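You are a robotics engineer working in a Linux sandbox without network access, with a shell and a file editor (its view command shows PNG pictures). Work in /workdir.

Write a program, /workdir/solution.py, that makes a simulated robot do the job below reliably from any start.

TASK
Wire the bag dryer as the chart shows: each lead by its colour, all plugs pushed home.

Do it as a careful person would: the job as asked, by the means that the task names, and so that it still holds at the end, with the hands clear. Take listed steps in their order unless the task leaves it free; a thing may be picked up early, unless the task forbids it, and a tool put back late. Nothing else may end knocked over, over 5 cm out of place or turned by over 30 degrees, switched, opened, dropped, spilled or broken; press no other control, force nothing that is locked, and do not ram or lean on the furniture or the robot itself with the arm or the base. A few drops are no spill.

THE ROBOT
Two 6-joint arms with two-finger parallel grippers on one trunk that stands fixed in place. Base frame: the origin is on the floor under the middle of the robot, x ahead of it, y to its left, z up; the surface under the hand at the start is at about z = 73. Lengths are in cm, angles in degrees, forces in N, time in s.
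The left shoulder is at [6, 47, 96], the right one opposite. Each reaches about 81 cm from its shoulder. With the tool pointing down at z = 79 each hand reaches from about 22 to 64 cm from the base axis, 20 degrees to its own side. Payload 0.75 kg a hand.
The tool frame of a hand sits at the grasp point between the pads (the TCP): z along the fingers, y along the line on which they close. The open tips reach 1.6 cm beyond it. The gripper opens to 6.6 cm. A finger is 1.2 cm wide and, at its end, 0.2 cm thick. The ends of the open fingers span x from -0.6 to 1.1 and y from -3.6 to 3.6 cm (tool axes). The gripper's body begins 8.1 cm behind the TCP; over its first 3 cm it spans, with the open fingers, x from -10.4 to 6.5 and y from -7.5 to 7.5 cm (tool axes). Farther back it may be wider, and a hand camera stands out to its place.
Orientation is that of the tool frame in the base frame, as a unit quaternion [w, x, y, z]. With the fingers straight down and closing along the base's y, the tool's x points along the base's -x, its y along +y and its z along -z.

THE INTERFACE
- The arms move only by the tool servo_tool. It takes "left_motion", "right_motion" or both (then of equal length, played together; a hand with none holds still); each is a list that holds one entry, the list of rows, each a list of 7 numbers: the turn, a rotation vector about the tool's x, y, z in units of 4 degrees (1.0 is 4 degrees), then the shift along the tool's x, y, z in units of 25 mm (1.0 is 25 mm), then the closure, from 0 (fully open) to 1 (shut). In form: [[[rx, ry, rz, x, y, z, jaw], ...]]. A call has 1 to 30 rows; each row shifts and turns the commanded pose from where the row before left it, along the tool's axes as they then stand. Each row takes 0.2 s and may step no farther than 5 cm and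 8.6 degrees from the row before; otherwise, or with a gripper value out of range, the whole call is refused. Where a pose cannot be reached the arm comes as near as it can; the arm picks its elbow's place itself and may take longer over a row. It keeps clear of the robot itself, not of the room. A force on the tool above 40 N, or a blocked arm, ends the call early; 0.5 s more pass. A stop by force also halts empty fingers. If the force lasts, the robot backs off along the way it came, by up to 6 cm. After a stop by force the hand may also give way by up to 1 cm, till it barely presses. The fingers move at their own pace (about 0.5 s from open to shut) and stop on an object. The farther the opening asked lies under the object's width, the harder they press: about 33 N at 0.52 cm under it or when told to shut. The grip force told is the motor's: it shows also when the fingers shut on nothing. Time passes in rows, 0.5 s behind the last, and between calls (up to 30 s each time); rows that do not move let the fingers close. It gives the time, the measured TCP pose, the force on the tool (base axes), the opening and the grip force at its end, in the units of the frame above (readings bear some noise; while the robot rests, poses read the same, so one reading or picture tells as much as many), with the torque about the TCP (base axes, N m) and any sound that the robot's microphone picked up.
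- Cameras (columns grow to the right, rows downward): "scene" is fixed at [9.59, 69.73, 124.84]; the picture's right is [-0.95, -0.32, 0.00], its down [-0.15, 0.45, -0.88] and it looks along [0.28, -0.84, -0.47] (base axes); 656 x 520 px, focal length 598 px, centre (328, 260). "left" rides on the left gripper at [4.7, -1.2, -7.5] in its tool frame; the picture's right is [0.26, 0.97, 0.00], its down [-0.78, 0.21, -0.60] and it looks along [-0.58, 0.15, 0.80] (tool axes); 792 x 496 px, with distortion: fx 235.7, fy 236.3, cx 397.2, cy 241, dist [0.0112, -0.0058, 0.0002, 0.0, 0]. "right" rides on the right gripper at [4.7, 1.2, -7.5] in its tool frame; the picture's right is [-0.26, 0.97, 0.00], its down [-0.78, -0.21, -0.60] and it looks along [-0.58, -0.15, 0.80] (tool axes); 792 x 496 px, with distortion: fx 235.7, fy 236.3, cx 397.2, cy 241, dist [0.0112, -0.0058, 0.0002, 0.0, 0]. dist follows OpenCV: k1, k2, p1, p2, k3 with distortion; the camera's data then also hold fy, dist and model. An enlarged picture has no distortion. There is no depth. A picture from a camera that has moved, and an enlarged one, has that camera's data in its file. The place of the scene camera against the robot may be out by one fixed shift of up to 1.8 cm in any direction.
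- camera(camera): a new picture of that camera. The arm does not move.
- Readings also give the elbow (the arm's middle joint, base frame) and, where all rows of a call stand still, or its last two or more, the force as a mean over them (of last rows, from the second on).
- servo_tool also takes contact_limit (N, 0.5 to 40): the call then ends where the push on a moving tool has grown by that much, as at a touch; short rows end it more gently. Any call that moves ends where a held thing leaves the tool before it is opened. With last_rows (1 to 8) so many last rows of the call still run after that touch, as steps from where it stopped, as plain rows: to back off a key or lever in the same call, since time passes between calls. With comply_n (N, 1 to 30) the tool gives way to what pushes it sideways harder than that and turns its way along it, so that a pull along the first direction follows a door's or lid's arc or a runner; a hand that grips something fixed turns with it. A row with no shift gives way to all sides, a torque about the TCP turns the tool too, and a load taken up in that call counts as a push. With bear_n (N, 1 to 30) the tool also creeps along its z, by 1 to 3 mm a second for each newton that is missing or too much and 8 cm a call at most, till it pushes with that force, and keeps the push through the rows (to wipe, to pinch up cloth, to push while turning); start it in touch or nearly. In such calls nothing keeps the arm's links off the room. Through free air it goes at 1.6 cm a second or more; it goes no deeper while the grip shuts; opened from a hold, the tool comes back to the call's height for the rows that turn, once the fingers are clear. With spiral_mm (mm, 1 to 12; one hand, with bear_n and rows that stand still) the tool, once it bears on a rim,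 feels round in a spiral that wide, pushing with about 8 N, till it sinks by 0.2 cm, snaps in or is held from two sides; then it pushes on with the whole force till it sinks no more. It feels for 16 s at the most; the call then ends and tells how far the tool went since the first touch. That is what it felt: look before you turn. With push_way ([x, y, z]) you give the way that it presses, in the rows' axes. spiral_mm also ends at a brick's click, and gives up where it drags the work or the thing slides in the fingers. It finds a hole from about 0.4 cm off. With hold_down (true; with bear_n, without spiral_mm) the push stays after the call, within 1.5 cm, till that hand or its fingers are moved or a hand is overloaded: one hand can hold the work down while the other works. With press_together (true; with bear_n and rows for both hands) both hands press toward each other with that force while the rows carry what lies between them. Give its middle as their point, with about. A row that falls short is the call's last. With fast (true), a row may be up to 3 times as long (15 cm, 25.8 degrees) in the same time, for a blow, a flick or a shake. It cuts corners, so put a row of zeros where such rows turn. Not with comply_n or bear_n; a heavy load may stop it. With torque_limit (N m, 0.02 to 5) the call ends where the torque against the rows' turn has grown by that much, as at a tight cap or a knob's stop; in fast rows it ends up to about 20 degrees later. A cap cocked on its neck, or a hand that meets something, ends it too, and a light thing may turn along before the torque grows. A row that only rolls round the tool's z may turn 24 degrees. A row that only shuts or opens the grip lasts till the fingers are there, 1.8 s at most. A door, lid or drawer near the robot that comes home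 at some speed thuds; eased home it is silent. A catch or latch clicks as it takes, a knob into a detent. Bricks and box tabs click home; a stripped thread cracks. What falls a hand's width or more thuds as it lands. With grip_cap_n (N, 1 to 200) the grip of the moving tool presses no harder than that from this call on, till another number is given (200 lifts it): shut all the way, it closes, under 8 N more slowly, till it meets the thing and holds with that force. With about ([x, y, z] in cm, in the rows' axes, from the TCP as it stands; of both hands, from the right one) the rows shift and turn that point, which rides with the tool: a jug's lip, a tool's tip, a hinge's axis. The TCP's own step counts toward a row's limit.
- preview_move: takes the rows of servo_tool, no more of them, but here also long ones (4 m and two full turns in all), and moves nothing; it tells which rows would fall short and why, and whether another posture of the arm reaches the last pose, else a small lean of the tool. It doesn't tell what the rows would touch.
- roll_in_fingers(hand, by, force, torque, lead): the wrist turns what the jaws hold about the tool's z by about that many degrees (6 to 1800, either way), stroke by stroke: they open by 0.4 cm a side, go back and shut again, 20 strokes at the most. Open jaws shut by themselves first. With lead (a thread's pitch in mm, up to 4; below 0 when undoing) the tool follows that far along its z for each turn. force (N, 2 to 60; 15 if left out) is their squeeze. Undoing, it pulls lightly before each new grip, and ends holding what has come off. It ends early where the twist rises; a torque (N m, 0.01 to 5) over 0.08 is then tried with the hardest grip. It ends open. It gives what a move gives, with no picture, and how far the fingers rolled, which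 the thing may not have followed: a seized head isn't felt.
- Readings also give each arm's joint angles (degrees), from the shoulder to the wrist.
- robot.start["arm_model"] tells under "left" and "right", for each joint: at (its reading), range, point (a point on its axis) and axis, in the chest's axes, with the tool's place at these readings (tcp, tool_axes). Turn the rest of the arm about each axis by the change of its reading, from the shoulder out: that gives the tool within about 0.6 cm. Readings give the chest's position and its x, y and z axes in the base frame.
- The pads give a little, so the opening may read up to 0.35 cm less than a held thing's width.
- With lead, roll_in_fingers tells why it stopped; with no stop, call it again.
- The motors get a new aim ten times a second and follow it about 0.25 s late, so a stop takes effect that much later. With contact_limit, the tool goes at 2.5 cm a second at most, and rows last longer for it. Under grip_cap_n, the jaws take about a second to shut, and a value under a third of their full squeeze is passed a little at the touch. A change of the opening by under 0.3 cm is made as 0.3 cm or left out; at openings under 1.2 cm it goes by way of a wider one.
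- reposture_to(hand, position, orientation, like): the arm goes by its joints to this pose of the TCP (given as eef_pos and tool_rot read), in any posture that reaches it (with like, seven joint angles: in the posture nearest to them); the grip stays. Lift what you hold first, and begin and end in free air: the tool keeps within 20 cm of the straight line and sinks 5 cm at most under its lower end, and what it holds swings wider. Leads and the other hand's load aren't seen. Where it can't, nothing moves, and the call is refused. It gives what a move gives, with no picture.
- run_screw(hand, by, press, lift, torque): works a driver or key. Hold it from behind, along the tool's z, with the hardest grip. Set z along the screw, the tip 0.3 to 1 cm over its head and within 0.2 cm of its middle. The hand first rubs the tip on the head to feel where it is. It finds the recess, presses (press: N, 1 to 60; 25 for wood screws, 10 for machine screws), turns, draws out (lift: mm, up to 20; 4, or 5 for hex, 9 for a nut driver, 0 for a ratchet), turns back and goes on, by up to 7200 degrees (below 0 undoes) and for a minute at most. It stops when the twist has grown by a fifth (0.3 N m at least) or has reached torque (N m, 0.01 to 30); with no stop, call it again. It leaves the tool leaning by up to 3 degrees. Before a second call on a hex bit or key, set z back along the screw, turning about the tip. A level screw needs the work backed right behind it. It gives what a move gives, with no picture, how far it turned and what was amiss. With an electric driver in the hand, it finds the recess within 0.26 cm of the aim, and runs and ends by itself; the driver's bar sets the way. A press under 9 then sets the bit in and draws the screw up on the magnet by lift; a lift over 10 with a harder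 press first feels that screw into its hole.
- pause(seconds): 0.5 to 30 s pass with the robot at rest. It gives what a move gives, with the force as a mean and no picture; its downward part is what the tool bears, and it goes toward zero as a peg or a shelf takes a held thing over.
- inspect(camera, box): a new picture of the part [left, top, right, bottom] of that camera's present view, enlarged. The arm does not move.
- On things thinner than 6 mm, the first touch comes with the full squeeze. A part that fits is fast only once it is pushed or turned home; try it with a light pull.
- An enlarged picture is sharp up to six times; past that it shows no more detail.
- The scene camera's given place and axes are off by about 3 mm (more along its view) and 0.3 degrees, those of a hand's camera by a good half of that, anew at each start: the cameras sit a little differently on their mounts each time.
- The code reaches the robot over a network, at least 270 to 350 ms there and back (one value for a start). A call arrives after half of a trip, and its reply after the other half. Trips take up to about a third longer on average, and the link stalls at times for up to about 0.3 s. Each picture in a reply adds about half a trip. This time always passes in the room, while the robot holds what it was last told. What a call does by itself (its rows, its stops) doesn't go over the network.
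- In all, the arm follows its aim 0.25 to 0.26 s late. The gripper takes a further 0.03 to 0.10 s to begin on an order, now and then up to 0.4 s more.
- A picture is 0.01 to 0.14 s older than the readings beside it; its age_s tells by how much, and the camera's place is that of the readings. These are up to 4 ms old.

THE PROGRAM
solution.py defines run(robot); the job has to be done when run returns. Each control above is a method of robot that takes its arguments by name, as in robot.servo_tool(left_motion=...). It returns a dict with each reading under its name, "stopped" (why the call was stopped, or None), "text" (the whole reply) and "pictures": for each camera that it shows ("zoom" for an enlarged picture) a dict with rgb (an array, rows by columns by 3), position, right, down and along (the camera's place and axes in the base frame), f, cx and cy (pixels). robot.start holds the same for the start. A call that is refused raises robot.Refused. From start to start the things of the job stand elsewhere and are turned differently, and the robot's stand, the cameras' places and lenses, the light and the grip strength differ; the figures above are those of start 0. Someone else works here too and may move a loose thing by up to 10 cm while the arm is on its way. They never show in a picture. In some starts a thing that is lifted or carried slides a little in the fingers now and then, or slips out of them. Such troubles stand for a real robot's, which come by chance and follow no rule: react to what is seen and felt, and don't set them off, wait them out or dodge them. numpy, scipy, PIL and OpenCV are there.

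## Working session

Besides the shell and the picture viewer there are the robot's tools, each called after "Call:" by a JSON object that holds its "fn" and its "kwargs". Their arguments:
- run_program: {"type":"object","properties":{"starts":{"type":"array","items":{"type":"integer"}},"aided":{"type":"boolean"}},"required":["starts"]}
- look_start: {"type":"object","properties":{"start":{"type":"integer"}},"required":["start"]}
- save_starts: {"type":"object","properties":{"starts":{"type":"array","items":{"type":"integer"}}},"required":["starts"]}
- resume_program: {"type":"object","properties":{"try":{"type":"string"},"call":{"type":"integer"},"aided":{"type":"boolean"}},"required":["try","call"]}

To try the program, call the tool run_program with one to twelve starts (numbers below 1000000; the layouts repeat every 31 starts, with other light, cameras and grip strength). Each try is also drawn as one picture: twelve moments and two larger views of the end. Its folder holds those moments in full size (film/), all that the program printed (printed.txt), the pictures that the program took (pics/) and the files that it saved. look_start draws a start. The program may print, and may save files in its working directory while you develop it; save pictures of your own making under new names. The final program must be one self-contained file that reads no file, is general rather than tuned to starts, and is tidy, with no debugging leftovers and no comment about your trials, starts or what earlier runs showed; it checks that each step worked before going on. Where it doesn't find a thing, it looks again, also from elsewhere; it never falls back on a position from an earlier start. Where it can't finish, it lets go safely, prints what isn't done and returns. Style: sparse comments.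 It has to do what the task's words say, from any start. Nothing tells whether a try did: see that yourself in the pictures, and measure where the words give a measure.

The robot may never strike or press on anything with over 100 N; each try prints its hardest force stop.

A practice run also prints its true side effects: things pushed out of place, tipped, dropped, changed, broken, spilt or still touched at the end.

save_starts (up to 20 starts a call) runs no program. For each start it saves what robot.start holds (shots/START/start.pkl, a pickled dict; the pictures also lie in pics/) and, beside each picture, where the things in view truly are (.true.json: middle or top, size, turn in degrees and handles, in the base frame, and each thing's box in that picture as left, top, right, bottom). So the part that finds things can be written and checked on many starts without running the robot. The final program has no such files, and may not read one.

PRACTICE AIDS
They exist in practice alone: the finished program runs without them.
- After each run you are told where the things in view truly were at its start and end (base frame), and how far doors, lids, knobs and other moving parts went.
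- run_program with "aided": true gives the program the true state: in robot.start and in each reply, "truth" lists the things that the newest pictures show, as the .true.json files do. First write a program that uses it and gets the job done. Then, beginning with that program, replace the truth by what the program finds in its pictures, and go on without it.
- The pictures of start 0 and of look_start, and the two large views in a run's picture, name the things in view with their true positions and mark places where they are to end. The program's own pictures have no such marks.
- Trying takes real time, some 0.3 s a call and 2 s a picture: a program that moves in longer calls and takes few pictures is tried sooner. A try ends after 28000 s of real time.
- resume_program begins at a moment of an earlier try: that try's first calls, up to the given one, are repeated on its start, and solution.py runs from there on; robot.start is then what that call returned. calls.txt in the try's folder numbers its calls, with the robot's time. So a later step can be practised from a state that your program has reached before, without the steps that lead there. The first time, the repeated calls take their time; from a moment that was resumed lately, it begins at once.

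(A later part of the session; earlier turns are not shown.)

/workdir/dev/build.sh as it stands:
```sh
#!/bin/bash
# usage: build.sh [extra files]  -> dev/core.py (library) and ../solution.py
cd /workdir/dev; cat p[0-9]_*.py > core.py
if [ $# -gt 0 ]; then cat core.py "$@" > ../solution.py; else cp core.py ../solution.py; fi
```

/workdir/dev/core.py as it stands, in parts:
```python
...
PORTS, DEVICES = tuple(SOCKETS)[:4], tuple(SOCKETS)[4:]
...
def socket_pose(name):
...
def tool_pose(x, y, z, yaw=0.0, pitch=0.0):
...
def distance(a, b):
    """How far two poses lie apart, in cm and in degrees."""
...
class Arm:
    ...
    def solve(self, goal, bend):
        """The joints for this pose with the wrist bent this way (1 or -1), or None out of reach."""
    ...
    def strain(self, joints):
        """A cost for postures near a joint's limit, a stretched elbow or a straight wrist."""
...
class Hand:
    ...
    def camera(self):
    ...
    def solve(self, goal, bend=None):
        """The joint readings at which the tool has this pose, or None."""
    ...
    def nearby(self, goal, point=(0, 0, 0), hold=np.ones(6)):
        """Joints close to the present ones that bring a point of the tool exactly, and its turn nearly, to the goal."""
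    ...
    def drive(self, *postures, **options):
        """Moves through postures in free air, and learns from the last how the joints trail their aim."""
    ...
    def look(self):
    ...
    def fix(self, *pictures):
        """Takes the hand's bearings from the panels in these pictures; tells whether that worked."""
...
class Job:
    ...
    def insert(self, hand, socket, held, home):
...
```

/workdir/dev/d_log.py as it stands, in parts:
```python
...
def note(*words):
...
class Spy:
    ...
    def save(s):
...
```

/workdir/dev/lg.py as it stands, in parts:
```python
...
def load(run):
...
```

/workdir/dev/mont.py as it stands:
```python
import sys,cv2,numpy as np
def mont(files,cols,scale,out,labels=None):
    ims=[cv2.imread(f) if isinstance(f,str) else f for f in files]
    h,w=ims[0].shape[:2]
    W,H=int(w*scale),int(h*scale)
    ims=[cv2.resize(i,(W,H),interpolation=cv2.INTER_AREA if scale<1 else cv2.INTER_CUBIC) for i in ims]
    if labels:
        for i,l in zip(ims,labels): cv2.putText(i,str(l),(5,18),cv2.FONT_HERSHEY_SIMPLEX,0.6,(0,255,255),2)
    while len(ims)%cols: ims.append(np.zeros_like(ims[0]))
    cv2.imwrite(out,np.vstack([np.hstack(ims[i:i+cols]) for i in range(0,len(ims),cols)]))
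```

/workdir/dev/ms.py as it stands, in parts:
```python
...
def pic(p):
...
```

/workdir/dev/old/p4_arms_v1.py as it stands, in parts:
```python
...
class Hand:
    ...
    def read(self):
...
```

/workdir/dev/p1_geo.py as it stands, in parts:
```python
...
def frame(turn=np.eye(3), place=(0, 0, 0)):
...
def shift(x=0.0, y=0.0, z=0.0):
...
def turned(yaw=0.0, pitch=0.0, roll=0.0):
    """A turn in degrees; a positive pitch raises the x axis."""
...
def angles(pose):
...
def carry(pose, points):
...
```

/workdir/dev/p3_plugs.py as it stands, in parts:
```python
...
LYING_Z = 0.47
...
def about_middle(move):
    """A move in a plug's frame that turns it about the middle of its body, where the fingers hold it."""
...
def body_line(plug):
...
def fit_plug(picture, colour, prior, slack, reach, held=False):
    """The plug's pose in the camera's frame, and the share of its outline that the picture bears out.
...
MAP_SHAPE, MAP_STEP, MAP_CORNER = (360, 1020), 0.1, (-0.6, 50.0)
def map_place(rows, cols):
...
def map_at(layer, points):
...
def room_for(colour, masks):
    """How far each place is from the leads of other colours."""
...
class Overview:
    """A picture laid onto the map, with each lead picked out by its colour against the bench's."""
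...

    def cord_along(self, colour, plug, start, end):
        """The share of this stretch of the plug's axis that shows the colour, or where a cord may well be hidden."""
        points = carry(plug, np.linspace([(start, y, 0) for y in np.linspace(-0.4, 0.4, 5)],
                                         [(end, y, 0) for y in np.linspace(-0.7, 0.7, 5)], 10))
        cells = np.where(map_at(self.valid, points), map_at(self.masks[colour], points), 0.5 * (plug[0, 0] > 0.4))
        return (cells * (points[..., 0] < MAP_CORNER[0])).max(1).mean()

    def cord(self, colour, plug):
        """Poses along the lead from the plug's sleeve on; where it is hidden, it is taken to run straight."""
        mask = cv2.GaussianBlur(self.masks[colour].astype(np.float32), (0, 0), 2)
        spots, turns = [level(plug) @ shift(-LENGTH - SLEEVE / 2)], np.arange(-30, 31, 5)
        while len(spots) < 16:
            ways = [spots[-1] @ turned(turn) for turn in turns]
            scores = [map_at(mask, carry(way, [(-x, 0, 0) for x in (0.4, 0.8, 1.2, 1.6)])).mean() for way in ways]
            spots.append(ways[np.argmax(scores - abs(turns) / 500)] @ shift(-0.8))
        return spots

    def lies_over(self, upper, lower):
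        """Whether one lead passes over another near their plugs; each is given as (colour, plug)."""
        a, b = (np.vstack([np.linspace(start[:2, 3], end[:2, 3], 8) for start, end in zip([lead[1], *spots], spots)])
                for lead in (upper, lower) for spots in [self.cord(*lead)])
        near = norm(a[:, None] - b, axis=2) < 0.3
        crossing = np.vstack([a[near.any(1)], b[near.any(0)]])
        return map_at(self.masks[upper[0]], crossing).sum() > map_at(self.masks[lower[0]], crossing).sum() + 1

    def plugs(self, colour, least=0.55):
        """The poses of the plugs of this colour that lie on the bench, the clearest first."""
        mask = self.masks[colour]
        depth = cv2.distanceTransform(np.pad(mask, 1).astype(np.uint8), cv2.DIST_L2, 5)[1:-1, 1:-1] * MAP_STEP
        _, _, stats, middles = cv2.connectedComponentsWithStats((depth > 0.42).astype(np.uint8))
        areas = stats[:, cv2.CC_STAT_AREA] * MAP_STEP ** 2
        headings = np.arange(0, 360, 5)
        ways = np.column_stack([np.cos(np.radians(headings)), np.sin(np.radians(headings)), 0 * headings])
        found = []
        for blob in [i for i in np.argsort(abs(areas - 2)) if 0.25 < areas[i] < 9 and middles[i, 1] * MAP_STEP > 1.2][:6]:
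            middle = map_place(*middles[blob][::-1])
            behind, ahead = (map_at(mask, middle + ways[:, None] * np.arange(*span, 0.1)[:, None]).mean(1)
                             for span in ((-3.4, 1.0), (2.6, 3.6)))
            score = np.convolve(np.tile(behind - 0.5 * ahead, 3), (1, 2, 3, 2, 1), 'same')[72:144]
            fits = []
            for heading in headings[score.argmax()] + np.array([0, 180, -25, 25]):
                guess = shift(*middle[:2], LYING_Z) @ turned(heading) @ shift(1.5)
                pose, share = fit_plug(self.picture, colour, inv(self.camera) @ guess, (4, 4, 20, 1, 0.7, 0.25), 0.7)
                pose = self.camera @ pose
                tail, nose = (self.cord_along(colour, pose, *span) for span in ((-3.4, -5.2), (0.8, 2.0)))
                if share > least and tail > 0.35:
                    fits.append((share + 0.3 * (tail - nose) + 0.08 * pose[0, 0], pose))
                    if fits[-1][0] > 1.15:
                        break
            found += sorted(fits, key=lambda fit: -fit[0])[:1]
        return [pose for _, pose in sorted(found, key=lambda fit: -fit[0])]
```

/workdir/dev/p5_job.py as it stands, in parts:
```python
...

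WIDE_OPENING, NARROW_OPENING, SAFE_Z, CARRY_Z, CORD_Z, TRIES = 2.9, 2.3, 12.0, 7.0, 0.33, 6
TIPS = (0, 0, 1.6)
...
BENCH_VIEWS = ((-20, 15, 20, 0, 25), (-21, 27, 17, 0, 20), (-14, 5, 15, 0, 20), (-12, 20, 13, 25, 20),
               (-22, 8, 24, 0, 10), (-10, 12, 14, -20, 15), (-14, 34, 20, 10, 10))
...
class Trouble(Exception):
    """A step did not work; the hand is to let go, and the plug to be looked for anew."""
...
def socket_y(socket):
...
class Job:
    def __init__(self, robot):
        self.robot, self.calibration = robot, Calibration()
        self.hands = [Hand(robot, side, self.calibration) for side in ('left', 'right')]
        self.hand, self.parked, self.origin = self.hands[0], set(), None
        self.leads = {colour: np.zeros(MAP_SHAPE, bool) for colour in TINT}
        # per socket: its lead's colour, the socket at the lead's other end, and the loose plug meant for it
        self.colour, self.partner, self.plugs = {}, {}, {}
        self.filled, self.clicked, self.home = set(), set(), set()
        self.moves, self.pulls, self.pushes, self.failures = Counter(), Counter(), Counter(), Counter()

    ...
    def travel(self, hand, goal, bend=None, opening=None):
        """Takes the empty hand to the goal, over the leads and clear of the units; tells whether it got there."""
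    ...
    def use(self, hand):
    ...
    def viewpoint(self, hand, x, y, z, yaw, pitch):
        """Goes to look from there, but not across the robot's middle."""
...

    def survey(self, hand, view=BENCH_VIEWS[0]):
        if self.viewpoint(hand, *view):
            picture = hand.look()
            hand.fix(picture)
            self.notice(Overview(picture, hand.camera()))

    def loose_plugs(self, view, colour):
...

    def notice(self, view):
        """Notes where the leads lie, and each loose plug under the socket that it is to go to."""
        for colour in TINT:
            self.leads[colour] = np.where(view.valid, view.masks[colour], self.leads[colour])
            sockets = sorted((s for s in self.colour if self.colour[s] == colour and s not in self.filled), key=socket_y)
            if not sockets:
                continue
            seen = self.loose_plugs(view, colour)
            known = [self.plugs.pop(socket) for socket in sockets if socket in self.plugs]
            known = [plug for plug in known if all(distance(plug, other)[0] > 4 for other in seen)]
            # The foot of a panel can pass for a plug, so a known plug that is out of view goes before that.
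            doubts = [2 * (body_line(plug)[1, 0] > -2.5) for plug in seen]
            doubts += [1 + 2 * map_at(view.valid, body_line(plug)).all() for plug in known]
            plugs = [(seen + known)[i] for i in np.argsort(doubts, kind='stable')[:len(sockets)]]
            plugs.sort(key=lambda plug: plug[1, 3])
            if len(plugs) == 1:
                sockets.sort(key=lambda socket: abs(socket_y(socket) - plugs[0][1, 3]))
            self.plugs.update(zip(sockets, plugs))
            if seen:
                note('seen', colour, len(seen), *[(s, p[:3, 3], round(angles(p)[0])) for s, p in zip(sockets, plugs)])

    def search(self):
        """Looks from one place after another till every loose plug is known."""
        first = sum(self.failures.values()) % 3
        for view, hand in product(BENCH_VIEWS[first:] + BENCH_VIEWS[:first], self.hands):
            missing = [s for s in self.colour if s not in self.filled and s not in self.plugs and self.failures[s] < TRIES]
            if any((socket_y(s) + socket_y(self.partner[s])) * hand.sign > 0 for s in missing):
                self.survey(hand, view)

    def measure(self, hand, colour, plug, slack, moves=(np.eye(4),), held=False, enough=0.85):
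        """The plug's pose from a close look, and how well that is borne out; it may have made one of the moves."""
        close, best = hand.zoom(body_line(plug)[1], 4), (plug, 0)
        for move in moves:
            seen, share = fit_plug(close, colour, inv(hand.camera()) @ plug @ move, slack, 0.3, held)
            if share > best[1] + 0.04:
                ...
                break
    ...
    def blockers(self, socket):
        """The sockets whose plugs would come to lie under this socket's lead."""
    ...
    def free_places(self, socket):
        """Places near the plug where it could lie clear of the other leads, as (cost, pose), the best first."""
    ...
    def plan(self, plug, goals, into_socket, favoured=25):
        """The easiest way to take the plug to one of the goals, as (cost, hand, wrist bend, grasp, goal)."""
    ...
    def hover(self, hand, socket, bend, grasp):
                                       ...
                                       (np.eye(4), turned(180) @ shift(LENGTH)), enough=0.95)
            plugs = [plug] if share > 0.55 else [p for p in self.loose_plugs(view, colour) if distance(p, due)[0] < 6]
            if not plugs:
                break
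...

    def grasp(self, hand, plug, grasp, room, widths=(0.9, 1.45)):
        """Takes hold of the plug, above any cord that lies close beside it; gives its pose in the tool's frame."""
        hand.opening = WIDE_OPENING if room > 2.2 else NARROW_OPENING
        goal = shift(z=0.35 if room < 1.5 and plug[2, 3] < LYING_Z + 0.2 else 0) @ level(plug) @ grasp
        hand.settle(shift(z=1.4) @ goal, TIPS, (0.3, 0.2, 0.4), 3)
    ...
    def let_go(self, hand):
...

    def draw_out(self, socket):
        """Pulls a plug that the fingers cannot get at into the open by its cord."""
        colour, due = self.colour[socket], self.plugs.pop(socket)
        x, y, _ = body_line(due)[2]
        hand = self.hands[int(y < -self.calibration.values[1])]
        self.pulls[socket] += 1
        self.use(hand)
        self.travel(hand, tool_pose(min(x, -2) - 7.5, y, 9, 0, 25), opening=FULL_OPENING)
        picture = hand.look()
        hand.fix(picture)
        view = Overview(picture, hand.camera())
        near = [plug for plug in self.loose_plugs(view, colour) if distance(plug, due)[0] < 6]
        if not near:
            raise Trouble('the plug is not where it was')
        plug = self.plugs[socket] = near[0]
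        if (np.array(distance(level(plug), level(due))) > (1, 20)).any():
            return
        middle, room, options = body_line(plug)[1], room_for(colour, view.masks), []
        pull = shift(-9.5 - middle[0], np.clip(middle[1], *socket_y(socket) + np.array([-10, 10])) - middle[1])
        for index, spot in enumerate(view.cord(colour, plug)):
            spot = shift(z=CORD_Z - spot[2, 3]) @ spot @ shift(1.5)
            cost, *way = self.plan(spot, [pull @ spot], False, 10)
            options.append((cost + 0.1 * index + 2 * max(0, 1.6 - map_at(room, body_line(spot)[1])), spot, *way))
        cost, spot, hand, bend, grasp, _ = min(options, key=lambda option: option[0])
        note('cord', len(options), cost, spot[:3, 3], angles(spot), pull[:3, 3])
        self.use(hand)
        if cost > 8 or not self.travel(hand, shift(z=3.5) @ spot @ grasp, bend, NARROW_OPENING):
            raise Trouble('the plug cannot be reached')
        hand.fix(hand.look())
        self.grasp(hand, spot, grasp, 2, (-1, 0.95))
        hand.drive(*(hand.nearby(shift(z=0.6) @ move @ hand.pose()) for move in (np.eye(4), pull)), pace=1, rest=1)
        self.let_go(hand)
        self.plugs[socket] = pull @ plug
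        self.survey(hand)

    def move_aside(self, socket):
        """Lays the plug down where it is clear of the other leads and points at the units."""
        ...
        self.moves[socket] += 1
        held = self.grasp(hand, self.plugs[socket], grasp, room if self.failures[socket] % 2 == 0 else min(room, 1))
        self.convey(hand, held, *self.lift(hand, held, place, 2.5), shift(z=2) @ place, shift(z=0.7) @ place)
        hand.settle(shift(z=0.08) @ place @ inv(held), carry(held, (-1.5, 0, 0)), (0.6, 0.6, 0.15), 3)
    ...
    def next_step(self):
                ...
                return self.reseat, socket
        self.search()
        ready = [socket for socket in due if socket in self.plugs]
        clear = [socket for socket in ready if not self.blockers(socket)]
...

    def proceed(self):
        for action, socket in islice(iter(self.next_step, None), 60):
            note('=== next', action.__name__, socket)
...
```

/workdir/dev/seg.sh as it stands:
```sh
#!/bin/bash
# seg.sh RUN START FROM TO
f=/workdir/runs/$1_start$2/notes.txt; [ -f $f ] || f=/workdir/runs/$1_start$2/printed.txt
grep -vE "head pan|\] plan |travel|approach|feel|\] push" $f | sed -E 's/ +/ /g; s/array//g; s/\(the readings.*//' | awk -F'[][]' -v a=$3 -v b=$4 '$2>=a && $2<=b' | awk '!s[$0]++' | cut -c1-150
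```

```bash
cd /workdir/dev; python3 - <<'E'
s=open('p3_plugs.py').read()
a=s.index('    def plugs(self, colour, least=0.55):')
s=s[:a]+'''    def lumps(self, colour):
        """Rough poses for the thick spots of this colour, which may be plugs."""
        mask = self.masks[colour]
        depth = cv2.distanceTransform(np.pad(mask, 1).astype(np.uint8), cv2.DIST_L2, 5)[1:-1, 1:-1] * MAP_STEP
        _, _, stats, middles = cv2.connectedComponentsWithStats((depth > 0.42).astype(np.uint8))
        areas = stats[:, cv2.CC_STAT_AREA] * MAP_STEP ** 2
        headings = np.arange(0, 360, 5)
        ways = np.column_stack([np.cos(np.radians(headings)), np.sin(np.radians(headings)), 0 * headings])
        for blob in [i for i in np.argsort(abs(areas - 2)) if 0.25 < areas[i] < 9][:8]:
            middle = map_place(*middles[blob][::-1])
            behind, ahead = (map_at(mask, middle + ways[:, None] * np.arange(*span, 0.1)[:, None]).mean(1)
                             for span in ((-3.4, 1.0), (2.6, 3.6)))
            score = np.convolve(np.tile(behind - 0.5 * ahead, 3), (1, 2, 3, 2, 1), 'same')[72:144]
            yield shift(*middle[:2], LYING_Z) @ turned(headings[score.argmax()]) @ shift(1.5)

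    def plugs(self, colour):
        """The poses of the plugs of this colour that lie on the bench, the clearest first."""
        found = []
        for lump in self.lumps(colour):
            fits = []
            for turn in (0, 180, -25, 25) if body_line(lump)[1, 0] < -1.8 else ():
                guess = inv(self.camera) @ lump @ about_middle(turned(turn))
                pose, share = fit_plug(self.picture, colour, guess, (4, 4, 20, 1, 0.7, 0.25), 0.7)
                pose = self.camera @ pose
                tail, nose = self.cord_ends(colour, pose)
                if share > 0.55 and tail > 0.35:
                    fits.append((share + 0.3 * (tail - nose) + 0.08 * pose[0, 0], pose))
                    if fits[-1][0] > 1.15:
                        break
            found += sorted(fits, key=lambda fit: -fit[0])[:1]
        return [pose for _, pose in sorted(found, key=lambda fit: -fit[0])]
'''
a=s.index('    def cord_along('); b=s.index('    def cord(self')
s=s[:a]+'''    def cord_ends(self, colour, plug):
        """How far the colour goes on behind the plug and ahead of it, as shares; a hidden stretch counts half."""
        points = carry(plug, np.array([np.linspace([(start, y, 0) for y in np.linspace(-0.4, 0.4, 5)],
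                                                   [(end, y, 0) for y in np.linspace(-0.7, 0.7, 5)], 10)
                                       for start, end in ((-3.4, -5.2), (0.8, 2.0))]))
        cells = np.where(map_at(self.valid, points), map_at(self.masks[colour], points), 0.5 * (plug[0, 0] > 0.4))
        return (cells * (points[..., 0] < MAP_CORNER[0])).max(2).mean(1)

'''+s[b:]
a=s.index('    def lies_over('); b=s.index('    def lumps(')
s=s[:a]+'''    def lies_over(self, upper, lower):
        """Whether one lead passes over another near their plugs; each is given as (colour, plug)."""
        lines = []
        for colour, plug in (upper, lower):
            spots = np.array([plug, *self.cord(colour, plug)])[:, :2, 3]
            lines.append(np.linspace(spots[:-1], spots[1:], 8).reshape(-1, 2))
        near = norm(lines[0][:, None] - lines[1], axis=2) < 0.3
        crossing = np.vstack([lines[0][near.any(1)], lines[1][near.any(0)]])
        return map_at(self.masks[upper[0]], crossing).sum() > map_at(self.masks[lower[0]], crossing).sum() + 1

'''+s[b:]
open('p3_plugs.py','w').write(s)

s=open('p5_job.py').read()
def rep(a,b,n=1):
    global s
    assert s.count(a)==n,(a,s.count(a)); s=s.replace(a,b)
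rep("12.0, 7.0, 0.33, 6","12.0, 7.0, 0.33, 7")
rep('''        # per socket: its lead's colour, the socket at the lead's other end, and the loose plug meant for it
        self.colour, self.partner, self.plugs = {}, {}, {}
''','''        # per socket: its lead's colour, the socket at the lead's other end, the loose plug meant for it,
        # and the sockets whose leads lie over that plug's
        self.colour, self.partner, self.plugs, self.riders = {}, {}, {}, {}
''')
a=s.index('    def survey('); b=s.index('    def notice(')
s=s[:a]+'''    def survey(self, hand, place=BENCH_VIEWS[0]):
        if not self.viewpoint(hand, *place):
            return None
        picture = hand.look()
        hand.fix(picture)
        view = Overview(picture, hand.camera())
        self.notice(view)
        return view

    def look_down(self, socket):
        """Surveys the plug and the stretch of its lead behind it."""
        x, y, _ = carry(self.plugs[socket], (-4, 0, 0))
        hand = self.hands[int(y < -self.calibration.values[1])]
        return self.survey(hand, (np.clip(x - 6.5, -22, -11), y * hand.sign, 14, 0, 10))

    def loose(self, view, colour, plugs):
        """Those of the plugs seen that are not in a socket."""
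        plugged = [view.behind(body_line(socket_pose(socket))[1]) for socket in self.filled
                   if self.colour[socket] == colour]
        return [plug for plug in plugs if all(norm(body_line(plug)[1] - spot) > 2.5 for spot in plugged)]

'''+s[b:]
rep("seen = self.loose_plugs(view, colour)","seen = self.loose(view, colour, view.plugs(colour))")
rep('''            plugs = [plug] if share > 0.55 else [p for p in self.loose_plugs(view, colour) if distance(p, due)[0] < 6]
''','''            plugs = [plug] if share > 0.55 else self.loose(view, colour, view.plugs(colour))
            plugs = [plug for plug in plugs if distance(plug, due)[0] < 6]
''')
a=s.index('    def search('); b=s.index('    def measure(')
s=s[:a]+'''    def missing(self):
        return [s for s in self.colour if s not in self.filled and s not in self.plugs and self.failures[s] < TRIES]

    def search(self):
        """Looks from one place after another, then with the other hand, till every loose plug is known."""
        first, views = sum(self.failures.values()) % 3, []
        for side, place, hand in product((1, -1), BENCH_VIEWS[first:] + BENCH_VIEWS[:first], self.hands):
            if any((socket_y(s) + socket_y(self.partner[s])) * hand.sign * side > 0 for s in self.missing()):
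                views.append(self.survey(hand, place))
        return [view for view in views if view]

    def suspect(self, socket, views):
        """Takes a thick end of the lead for the plug that none of the views made out; tells whether there is one."""
        colour, other = self.colour[socket], self.plugs.get(self.partner[socket])
        ends = [(np.subtract(*view.cord_ends(colour, lump)), lump)
                for view in views for lump in self.loose(view, colour, view.lumps(colour))
                if other is None or distance(lump, other)[0] > 4]
        score, lump = max(ends, key=lambda end: end[0], default=(0, None))
        note('suspect', socket, len(ends), score, lump is not None and lump[:3, 3])
        if score > 0.3:
            self.plugs[socket] = lump
        return socket in self.plugs

    def find_riders(self, socket):
        """Notes the loose plugs that would be dragged along with this one."""
        def lead(socket):
            return self.colour[socket], self.plugs[socket]

        def neighbours():
            return [other for other, plug in self.plugs.items() if self.colour[other] != self.colour[socket]
                    and socket in self.plugs and distance(plug, self.plugs[socket])[0] < 18]

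        view = neighbours() and self.look_down(socket)
        self.riders[socket] = {other for other in neighbours() if view and view.lies_over(lead(other), lead(socket))}
        note('riders', socket, self.riders[socket])

'''+s[b:]
rep('''    def grasp(self, hand, plug, grasp, room, widths=(0.9, 1.45)):
        """Takes hold of the plug, above any cord that lies close beside it; gives its pose in the tool's frame."""
''','''    def grasp(self, hand, plug, grasp, room, widths=(0.9, 1.45)):
        """Takes hold of the plug, above any cord that lies close beside it; gives its pose in the tool's frame."""
        self.riders.clear()
''')
a=s.index('    def draw_out('); b=s.index('    def move_aside(')
s=s[:a]+'''    def draw_out(self, socket):
        """Pulls a plug that the fingers cannot get at into the open by its cord."""
        self.pulls[socket] += 1
        colour, partner, view = self.colour[socket], self.partner[socket], self.look_down(socket)
        if not view or socket not in self.plugs:
            raise Trouble('the plug is not where it was')
        plug, room, options = self.plugs[socket], room_for(colour, view.masks), []
        x, y, _ = body_line(plug)[1]
        wanted = np.array([-9.5 - x, np.clip(y, socket_y(socket) - 10, socket_y(socket) + 10) - y, 0])
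        far_end = carry(self.plugs.get(partner, socket_pose(partner)), (-4, 0, 0))
        cords = [view.cord(colour, plug @ about_middle(turned(turn))) for turn in (0, -15, 15, -35, 35)]
        shown = [[(i, spot) for i, spot in enumerate(cord) if map_at(view.masks[colour], spot[:3, 3])] for cord in cords]
        for index, spot in max(shown, key=len):
            pull = shift(*wanted - spot[:3, 0] * max(0, 4 + wanted @ spot[:3, 0]))
            taut = norm((pull @ spot)[:3, 3] - far_end) + 0.8 * index - 13 - abs(socket_y(socket) - socket_y(partner))
            spot = shift(z=CORD_Z - spot[2, 3]) @ spot @ shift(1.5)
            cost, *way = self.plan(spot, [pull @ spot], False, 10)
            cost += 0.1 * index + 2 * max(0, 1.6 - map_at(room, body_line(spot)[1])) + max(0, taut)
            options.append((cost, spot, pull, *way))
        if not options:
            raise Trouble('the cord is not seen')
        cost, spot, pull, hand, bend, grasp, _ = min(options, key=lambda option: option[0])
        note('cord', len(options), cost, spot[:3, 3], angles(spot), pull[:3, 3])
        self.use(hand)
        if cost > 8 or not self.travel(hand, shift(z=3.5) @ spot @ grasp, bend, NARROW_OPENING):
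            raise Trouble('the plug cannot be reached')
        hand.fix(hand.look())
        self.grasp(hand, spot, grasp, 2, (-1, 0.95))
        hand.drive(*(hand.nearby(shift(z=0.6) @ move @ hand.pose()) for move in (np.eye(4), pull)), pace=1, rest=1)
        self.let_go(hand)
        del self.plugs[socket]

'''+s[b:]
rep('''        held = self.grasp(hand, self.plugs[socket], grasp, room if self.failures[socket] % 2 == 0 else min(room, 1))
''','''        # A plug that rests on a cord may lie on its edge, and is wider then.
        held = self.grasp(hand, self.plugs[socket], grasp, min(room, 1) if self.failures[socket] % 2 else room,
                          (0.9, 1.45 if self.failures[socket] < 2 else 1.9))
''')
a=s.index('        self.search()\n        ready'); b=s.index('    def proceed(')
s=s[:a]+'''        views = self.search()
        for socket in due:
            if self.pulls[socket] < 5 and (self.suspect(socket, views) if socket not in self.plugs
                                           else self.failures[socket] > self.pulls[socket] + 3):
                return self.draw_out, socket
        known = [socket for socket in due if socket in self.plugs]
        on_top = [socket for socket in known if not self.riders.get(socket, set()) & set(known)] or known
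        clear = [socket for socket in on_top if not self.blockers(socket)]
        if clear:
            socket = min(clear, key=lambda s: (self.failures[s], socket_y(s) * self.hand.sign < 0, s in PORTS,
                                               abs(socket_y(s) - socket_y(self.partner[s]))))
            return self.connect if socket in self.riders else self.find_riders, socket
        if on_top:
            costs = {other: self.free_places(other)[0][0] for other in {b for s in on_top for b in self.blockers(s)}}
            socket = min(on_top, key=lambda s: sum(costs[other] + 4 for other in self.blockers(s)))
            return self.move_aside, min(self.blockers(socket), key=costs.get)
        return None

'''+s[b:]
rep("iter(self.next_step, None), 60)","iter(self.next_step, None), 110)")
open('p5_job.py','w').write(s)
E
./build.sh d_log.py x7.py; grep -n "def carry" -A4 p1_geo.py; grep -n "loose_plugs\|cord_along" p*.py; cat x7.py
```

```text
31:def carry(pose, points):
32-    return np.asarray(points, float) @ pose[:3, :3].T + pose[:3, 3]
33-
34-
35-class Picture:

def trial(robot):
    job_run(robot)
```

```bash
cd /workdir/dev; cat > t55.py <<'E'
from vs import *
import core
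from lg import load
core.note=lambda *w:print(*w)
V=[v for v in views('views_21_7869.pkl') if v['call']>=362]
j=job(V[0]); j.plugs={}; j.partner={'1':'paste warmer'}
O=[Overview(pic(v['shot']),v['camera']) for v in V]
print(j.suspect('1',O),angles(j.plugs['1']))
for o in O: print([(l[:2,3],round(angles(l)[0]),o.cord_ends('red',l)) for l in j.loose(o,'red',o.lumps('red'))])
st,log=load('21:7869')
class R: start=st
J=Job(R)
for bx in (48,53):
  for by in (-10,0,10):
    J.calibration.values[:3]=bx,by,73.15; row=[]
    for x in (-11,-16,-22):
        for y in (-40,-30,-20,-10,0,10,20,30,38):
            h=J.hands[int(y<-by)]
            row.append(min(h.arm.strain(h.solve(tool_pose(x,y,14,0,10),b)) for b in (1,-1)))
    print(bx,by,np.array(row).round(1))
E
python3 t55.py | sed 's/array//g'; cat > x12.py <<'E'

CASES = [('021_start7869', 354), ('021_start7869', 220), ('021_start14172', 215), ('021_start14172', 88)]
def run(robot):
    global SPY, RESUME
    for name, call in CASES:
        r = pickle.load(open('/workdir/runs/' + name + '/log.pkl', 'rb'))[1][:call]
        r = [x[2] for x in r if 'left_eef_pos' in x[2]][-1]
        if norm(np.subtract(r['left_eef_pos'] + r['right_eef_pos'], list(robot.start['left_eef_pos']) + list(robot.start['right_eef_pos']))) < .3:
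            RESUME = name, call
    print(RESUME); assert RESUME
    SPY = Spy(robot)
    try: trial(SPY)
    finally: SPY.save()
def trial(robot):
    import sys, io, contextlib
    sys.path.insert(0, '/workdir/dev')
    import core21 as C
    class Stop(Exception): pass
    jobs, step = [], C.Job.next_step
    def next_step(self):
        if not robot.script:
            jobs.append(self); raise Stop
        return step(self)
    C.Job.next_step = next_step
    with contextlib.suppress(Stop): C.trial(robot)
    job = jobs[0]; job.__class__ = Job; job.riders = {}
    if RESUME[1] == 354: job.plugs.clear()
    for h in job.hands: h.__class__ = Hand
    job.proceed()
    print(job.home, job.failures)
E
tail -30 core21.py | head -8; grep -n "^def note" -A3 core21.py; tail -4 ../runs/021_start14172/calls.txt; sed -n 213,218p ../runs/021_start14172/calls.txt
```

```text
suspect 1 2 1.0 [-0.7  -5.87  0.47]
True [10. -0.  0.]
[(([-0.7 , -5.87]), 10, ([1., 0.]))]
[]
[]
[]
[]
[(([-2.98, -6.18]), 170, ([0., 0.]))]
[]
48 -10 [0. 0. 0. 0. 0. 0. 0. 0. 0. 0. 0. 0. 0. 0. 0. 0. 0. 0. 0. 0. 0. 0. 0. 0. 0. 0. 0.]
48 0 [0. 0. 0. 0. 0. 0. 0. 0. 0. 0. 0. 0. 0. 0. 0. 0. 0. 0. 0. 0. 0. 0. 0. 0. 0. 0. 0.]
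48 10 [0. 0. 0. 0. 0. 0. 0. 0. 0. 0. 0. 0. 0. 0. 0. 0. 0. 0. 0. 0. 0. 0. 0. 0. 0. 0. 0.]
53 -10 [0.  0.  0.  0.  0.  0.3 0.  0.  0.  0.  0.  0.  0.  0.  0.  0.  0.  0.  0.  0.  0.  0.  0.  0.  0.  0.  0. ]
53 0 [0.  0.  0.  0.  0.3 0.  0.  0.  0.  0.  0.  0.  0.  0.  0.  0.  0.  0.  0.  0.  0.  0.  0.  0.  0.  0.  0. ]
53 10 [0.  0.  0.  0.3 0.  0.  0.  0.  0.  0.  0.  0.  0.  0.  0.  0.  0.  0.  0.  0.  0.  0.  0.  0.  0.  0.  0. ]
xpLpFR3qPJqmjQY3VvQuqanXd5pKN0n7F9BUum6nqY2lBThNJW9e8KlySytvduONMEczp9JYlpkOF4m+hP4k4e14QezlU8fs7HFK30nLsrlZ7gw80uWS
v8vANx6eoIZ7eIXWjt55umz7O02bmwrP0qUXfprSfSQvpKYU3cOZ05ftEKVsNH8x43H85o7/AiXQlMRVjzKFAAAAAElFTkSuQmCC
"""

def trial(robot):
    seed = int(abs(robot.start['left_eef_pos'][0] * 100 + robot.start['right_eef_pos'][1] * 100000))
    rng = np.random.default_rng(seed)
    picks = set(rng.choice(10, 3, replace=False).tolist())
845:def note(*words):
846-    pass
847-
848-
478 775.4 s servo_tool
479 775.7 s camera
480 776.2 s inspect
481 779.2 s servo_tool
213 339.6 s servo_tool
214 340.8 s servo_tool
215 342.7 s servo_tool
216 344.1 s servo_tool
217 349.1 s servo_tool
218 349.4 s camera
```

```bash
cd /workdir/dev; ./build.sh d_log.py x12.py; python3 -c "import ast;ast.parse(open('../solution.py').read())"
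```

```text
(no output)
```

Call:
{"fn": "resume_program", "kwargs": {"try": "021_start7869", "call": 354, "aided": true}}

```text
start 7869: the program ran to its end; ended at 678 s after 50 calls; force stops 1, the hardest at 44 N; side effects: none; picture: runs/022_start7869/film.png
truly, at the start (base frame, cm): red lead middle [30.0, 19.1, 73.3]; red plug middle [43.1, 8.5, 73.7], turned -74.0 degrees; red plug middle [38.8, 34.3, 73.6], turned -80.0 degrees; white lead middle [32.7, 22.4, 73.3]; white plug middle [40.6, 14.1, 73.6], turned -93.0 degrees; white plug middle [41.6, 29.6, 73.6], turned -94.0 degrees; yellow lead middle [37.5, -11.9, 73.3]; yellow plug middle [45.8, -4.3, 73.6], turned -91.0 degrees; yellow plug middle [45.6, -19.8, 73.6], turned -91.0 degrees; blue lead middle [28.9, -7.1, 73.4]; blue plug middle [42.7, 3.5, 73.6], turned -105.0 degrees; blue plug middle [36.8, -22.6, 73.6], turned -103.0 degrees
truly, at the end (base frame, cm): red lead middle [42.1, 16.4, 74.5]; red plug middle [51.0, 1.1, 74.5], turned -87.0 degrees; red plug middle [51.6, 33.5, 77.2], turned -90.0 degrees; white lead middle [43.3, 13.9, 75.8]; white plug middle [51.8, 7.0, 77.2], turned -90.0 degrees; white plug middle [51.8, 20.8, 77.2], turned -90.0 degrees; yellow lead middle [43.4, -4.7, 76.1]; yellow plug middle [51.6, 3.0, 77.2], turned -92.0 degrees; yellow plug middle [51.6, -12.5, 77.2], turned -90.0 degrees; blue lead middle [40.9, -11.6, 74.7]; blue plug middle [51.5, -0.9, 77.2], turned -93.0 degrees; blue plug middle [51.5, -26.0, 77.2], turned -90.0 degrees
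('021_start7869', 354)
blue plug for blower: injected slip
white plug for bag counter: injected slip
yellow plug for 3: injected slip
red plug for 1: the plug is not where it was
--- live ---
{'3', '2', 'paste warmer', 'blower', 'bag counter', 'drying plate', '4'} Counter({'blower': 1, 'bag counter': 1, '3': 1, '1': 1})
```

Call:
{"fn": "resume_program", "kwargs": {"try": "021_start14172", "call": 215, "aided": true}}

```text
start 14172: the program ran to its end; ended at 669 s after 193 calls; force stops 0; side effects: none; picture: runs/023_start14172/film.png
truly, at the start (base frame, cm): red lead middle [27.4, 12.9, 73.2]; red plug middle [42.1, 3.2, 73.6], turned -73.0 degrees; red plug middle [34.4, 29.1, 73.6], turned -73.0 degrees; white lead middle [26.9, 16.2, 73.3]; white plug middle [36.5, 9.9, 73.6], turned -81.0 degrees; white plug middle [34.0, 25.2, 73.6], turned -81.0 degrees; yellow lead middle [31.1, -19.1, 73.4]; yellow plug middle [39.8, -11.5, 73.6], turned -91.0 degrees; yellow plug middle [38.9, -27.0, 73.6], turned -91.0 degrees; blue lead middle [26.2, -10.8, 73.3]; blue plug middle [33.1, 5.5, 73.7], turned -73.0 degrees; blue plug middle [41.0, -20.3, 73.6], turned -74.0 degrees
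truly, at the end (base frame, cm): red lead middle [35.0, 16.9, 74.6]; red plug middle [46.6, 6.0, 77.2], turned -90.0 degrees; red plug middle [46.6, 28.5, 77.2], turned -90.0 degrees; white lead middle [38.3, 9.0, 75.9]; white plug middle [46.8, 2.0, 77.2], turned -90.0 degrees; white plug middle [46.8, 15.8, 77.2], turned -90.0 degrees; yellow lead middle [38.4, -10.1, 75.9]; yellow plug middle [46.6, -2.0, 77.2], turned -90.0 degrees; yellow plug middle [46.5, -17.5, 77.3], turned -90.0 degrees; blue lead middle [35.3, -18.4, 74.6]; blue plug middle [46.6, -6.0, 77.2], turned -90.0 degrees; blue plug middle [46.6, -31.0, 77.2], turned -90.0 degrees; wiring chart middle [72.1, -1.5, 86.3], turned -89.0 degrees
('021_start14172', 215)
blue plug for blower: the plug is not where it was
white plug for bag counter: injected slip
white plug for bag counter: injected slip
yellow plug for drying plate: the fingers shut to 1.6 cm
--- live ---
yellow plug for drying plate: the plug is not where it was
{'3', '2', '4', 'bag counter', '1', 'drying plate', 'paste warmer', 'blower'} Counter({'bag counter': 2, 'drying plate': 2, 'blower': 1})
```

```bash
cd /workdir/dev; sed -E 's/ +/ /g; s/array//g' ../runs/022_start7869/notes.txt | cut -c1-220 | head -60; ./seg.sh 023 14172 215 290 | grep -v free
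```

```text
[355] travel left False [0.62 0.54] [ 39. -12. 137. -21. 40. 48.]
[357] travel left False [0.54 0.53] [ 56. 25. 92. -23. 52. 63.]
[358] seen red 1 ('1', ([-1.21, -6.3 , 0.27]), 3)
[358] === next find_riders 1
[358] riders 1 set()
[358] === next connect 1
[358] plan inf left 1 [ 0. 25. 0.] [ 0. -0. 0.]
[358] free 1 -0.78 [-15.5 0.45 0.47]
[358] plan 13.93 right 1 [ 0. 35. 0.] [ 0. -0. 0.]
[358] plan 14.12 right 1 [ 0. 35. 0.] [ 0. -0. 0.]
[358] plan 14.35 right 1 [ 0. 35. 0.] [ 0. -0. 0.]
[358] plan 13.88 right 1 [ 0. 35. 0.] [ 0. -0. 0.]
[358] plan 13.82 right 1 [ 0. 35. 0.] [ 0. -0. 0.]
[358] plan inf left 1 [ 0. 25. 0.] [ 0. -0. 0.]
[359] travel left False [0.19 0.53] [ 29. -14. 120. -2. 73. 26.]
[360] travel right False [0.45 0.45] [53. 48. 50. -6. 79. 56.]
[361] plan 11.05 left 1 [ 0. 35. 0.] [-31.82 -0. 0. ]
[361] plan 3.84 left 1 [ 0. 35. 0.] [-16.82 -0. 0. ]
[361] plan 1.37 left 1 [ 0. 25. 0.] [-11.82 -0. 0. ]
[361] plan 1.29 left 1 [ 0. 25. 0.] [-6.82 -0. 0. ]
[361] plan 1.25 left 1 [ 0. 18. 0.] [-6.82 -0. 0. ]
[361] plan 1.3 left 1 [ 0. 18. 0.] [-11.82 -0. 0. ]
[361] plan 1.3 left 1 [ 0. 18. 0.] [-11.82 -0. 0. ]
[361] plan 1.25 left 1 [ 0. 10. 0.] [-11.82 -0. 0. ]
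[361] plan 1.23 left 1 [ 0. 10. 0.] [-11.82 -0. 0. ]
[361] plan 1.57 left 1 [ 0. 10. 0.] [-36.82 -0. 0. ]
[361] plan 1.63 left 1 [ 0. 10. 0.] [-41.82 -0. 0. ]
[361] plan 1.8 left 1 [ 0. 10. 0.] [-56.82 -0. 0. ]
[361] plan 2.06 left 1 [ 0. 10. 0.] [-61.82 -0. 0. ]
[361] plan 3.14 left 1 [ 0. 10. 0.] [-81.82 -0. 0. ]
[361] plan 3.4 left 1 [ 0. 10. 0.] [-86.82 -0. 0. ]
[361] cord 15 3.36 [-5.89 -5.03 0.33] [-6.82 -0. 0. ] [-6.79 2.39 0. ]
[362] travel right False [0.3 0.82] [ 27. -14. 120. 3. 76. 29.]
[363] travel left False [0.69 0.69] [ 56. 57. 53. -18. 58. 53.]
[370] down [ 0.07 -0.07 0.14] [-1.39 1.22 5.5 ]
[372] !! stopped in row 10 (left hand): the force on the tool passed its limit at 44 N (the readings are from after the stop); the commanded pose is now the measured one ['stopped in row 10 (left hand): the force on the 
[376] travel left False [0.47 0.31] [ 41. -11. 137. -22. 39. 51.]
[378] travel left False [0.34 0.39] [ 56. 26. 91. -23. 52. 63.]
[380] travel left False [0.3 0.2] [ 42. 16. 112. -28. 46. 80.]
[382] travel left False [0.46 0.66] [ 59. 10. 95. -12. 69. 58.]
[384] travel left False [0.15 0.39] [ 43. 22. 99. -10. 45. 24.]
[386] travel left False [0.39 0.38] [ 18. -4. 120. -8. 54. 28.]
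[388] travel left False [0.5 1.04] [ 56. 1. 119. -28. 49. 68.]
[390] travel left False [0.3 0.72] [ 30. -14. 120. -3. 73. 26.]
[391] travel right False [0.09 0.54] [ 50. 2. 122. -20. 48. 67.]
[393] travel right False [0.17 0.35] [ 59. 42. 61. -16. 70. 67.]
[395] travel right False [0.62 0.32] [ 49. 29. 90. -20. 60. 87.]
[397] travel right False [0.5 0.4] [62. 27. 69. -6. 82. 65.]
[399] travel right False [0.26 0.55] [48. 35. 75. -6. 59. 34.]
[401] travel right False [0.37 0.78] [ 30. 5. 110. -4. 60. 45.]
[403] travel right False [0.35 0.93] [ 61. 16. 97. -24. 61. 76.]
[404] suspect 1 7 0.0 [-2.86 -3.12 0.47]
[218] seen red 1 ('1', ([-4.59, 3.48, 0.48]), 14)
[218] seen yellow 1 ('drying plate', ([-10.49, -32.09, 0.39]), -92)
[218] === next find_riders drying plate
[218] riders drying plate set()
[218] === next connect drying plate
[221] measure [-11.24 -32.19 1.06] [-90.11 -1.59 4.87] 0.5
[225] measure [-11.24 -31.97 1.29] [-91.35 -3.77 14.33] 0.53
[225] !! plug for drying plate the plug is not where it was
[230] seen red 1 ('1', ([-4.39, 3.71, 0.29]), 15)
[230] seen white 2 ('2', ([-10.28, 10.04, 0.44]), 17) ('bag counter', ([-5.15, 15.47, 0.34]), -37)
[230] seen yellow 1 ('drying plate', ([-10.75, -33.16, 0.42]), -93)
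[230] === next connect drying plate
[233] measure [-11.22 -32.05 1.19] [-90.11 -0.77 6.74] 0.62
[237] measure [-11.23 -31.87 1.35] [-91.18 -4.58 15.03] 0.59
[237] room 0.44
[241] measure [-11.25 -31.97 1.16] [-91.14 -4.1 19.05] 0.67
[241] room 0.44
[244] down [-0.04 0.02 0.09] [ 0.7 -0.11 1.5 ]
[254] seen red 1 ('1', ([-4.51, 3.58, 0.45]), 14)
[254] seen white 2 ('2', ([-10.24, 10.09, 0.4 ]), 17) ('bag counter', ([-5.17, 15.47, 0.38]), -37)
[254] seen yellow 1 ('drying plate', ([ -4.46, -23.87, 0.31]), -28)
[254] === next find_riders drying plate
[254] riders drying plate set()
[254] === next connect drying plate
[257] measure [ -4.63 -23.83 0.44] [-29.11 0.19 0.15] 0.99
[257] room 9.03
[259] down [-0.03 0.19 0.08] [-0.68 1.11 1.1 ]
[263] measure [ -2.24 -17.58 3.9 ] [ 0.04 0.16 -0.07] 1.0
[267] touch [0.15 0.04 0.16]
[276] !! None ['heard: snap']
[282] measure [ 0.04 -17.47 4. ] [ 0.46 -0.26 2. ] 0.99
[282] RESULT drying plate True -0.04
[285] seen red 1 ('1', ([-4.52, 3.57, 0.47]), 14)
[285] seen white 2 ('2', ([-10.25, 10.08, 0.39]), 17) ('bag counter', ([-5.13, 15.49, 0.35]), -35)
[285] === next find_riders bag counter
[288] seen red 1 ('1', ([-4.44, 3.48, 0.28]), 11)
[288] seen white 2 ('2', ([-10.22, 9.97, 0.42]), 17) ('bag counter', ([-5.2 , 15.31, 0.42]), -35)
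[288] riders bag counter set()
[288] === next connect bag counter
```

```bash
cd /workdir/dev; python3 lg.py 22:7869 "361,364,377,379,392,394" 2 0.9; python3 - <<'E'
from lg import *
st,log=load('22:7869')
for c in range(364,376):
    n,k,r=log[c-1]
    if 'left_eef_pos' in r: print(c,n,len(k.get('left_motion',[[]])[0]),np.array(r['left_eef_pos'])-(53,5,73.15),r['left_force'],r['left_grip_width'])
E
```

```text
365 servo_tool 1 [-8.11 -5.21  2.79] [-3.1, 5.5, 0.6] 2.3
366 servo_tool 1 [-8.32 -5.61  2.85] [3.9, -5.9, -2.3] 2.3
367 servo_tool 2 [-8.09 -5.57  1.92] [-1.5, 2.8, 2.2] 2.3
368 servo_tool 1 [-8.09 -5.56  1.93] [-1.3, 1.9, 1.2] 2.32
369 servo_tool 1 [-8.09 -5.58  1.92] [-0.5, 0.0, 6.0] 2.32
370 servo_tool 1 [-8.08 -5.57  1.92] [-1.4, 1.2, 5.5] 2.32
371 servo_tool 1 [-8.04 -5.54  1.93] [-1.0, 0.6, 1.2] 0.0
372 servo_tool 12 [-7.65 -3.98  3.99] [3.9, -2.9, -2.6] 0.0
373 servo_tool 1 [-7.75 -4.13  3.72] [0.2, 1.0, 0.9] 2.48
374 servo_tool 6 [-9.06 -4.    6.24] [2.0, -3.0, -1.6] 2.5
375 servo_tool 3 [-8.63 -3.75 11.05] [0.6, -1.0, -1.9] 2.5
```

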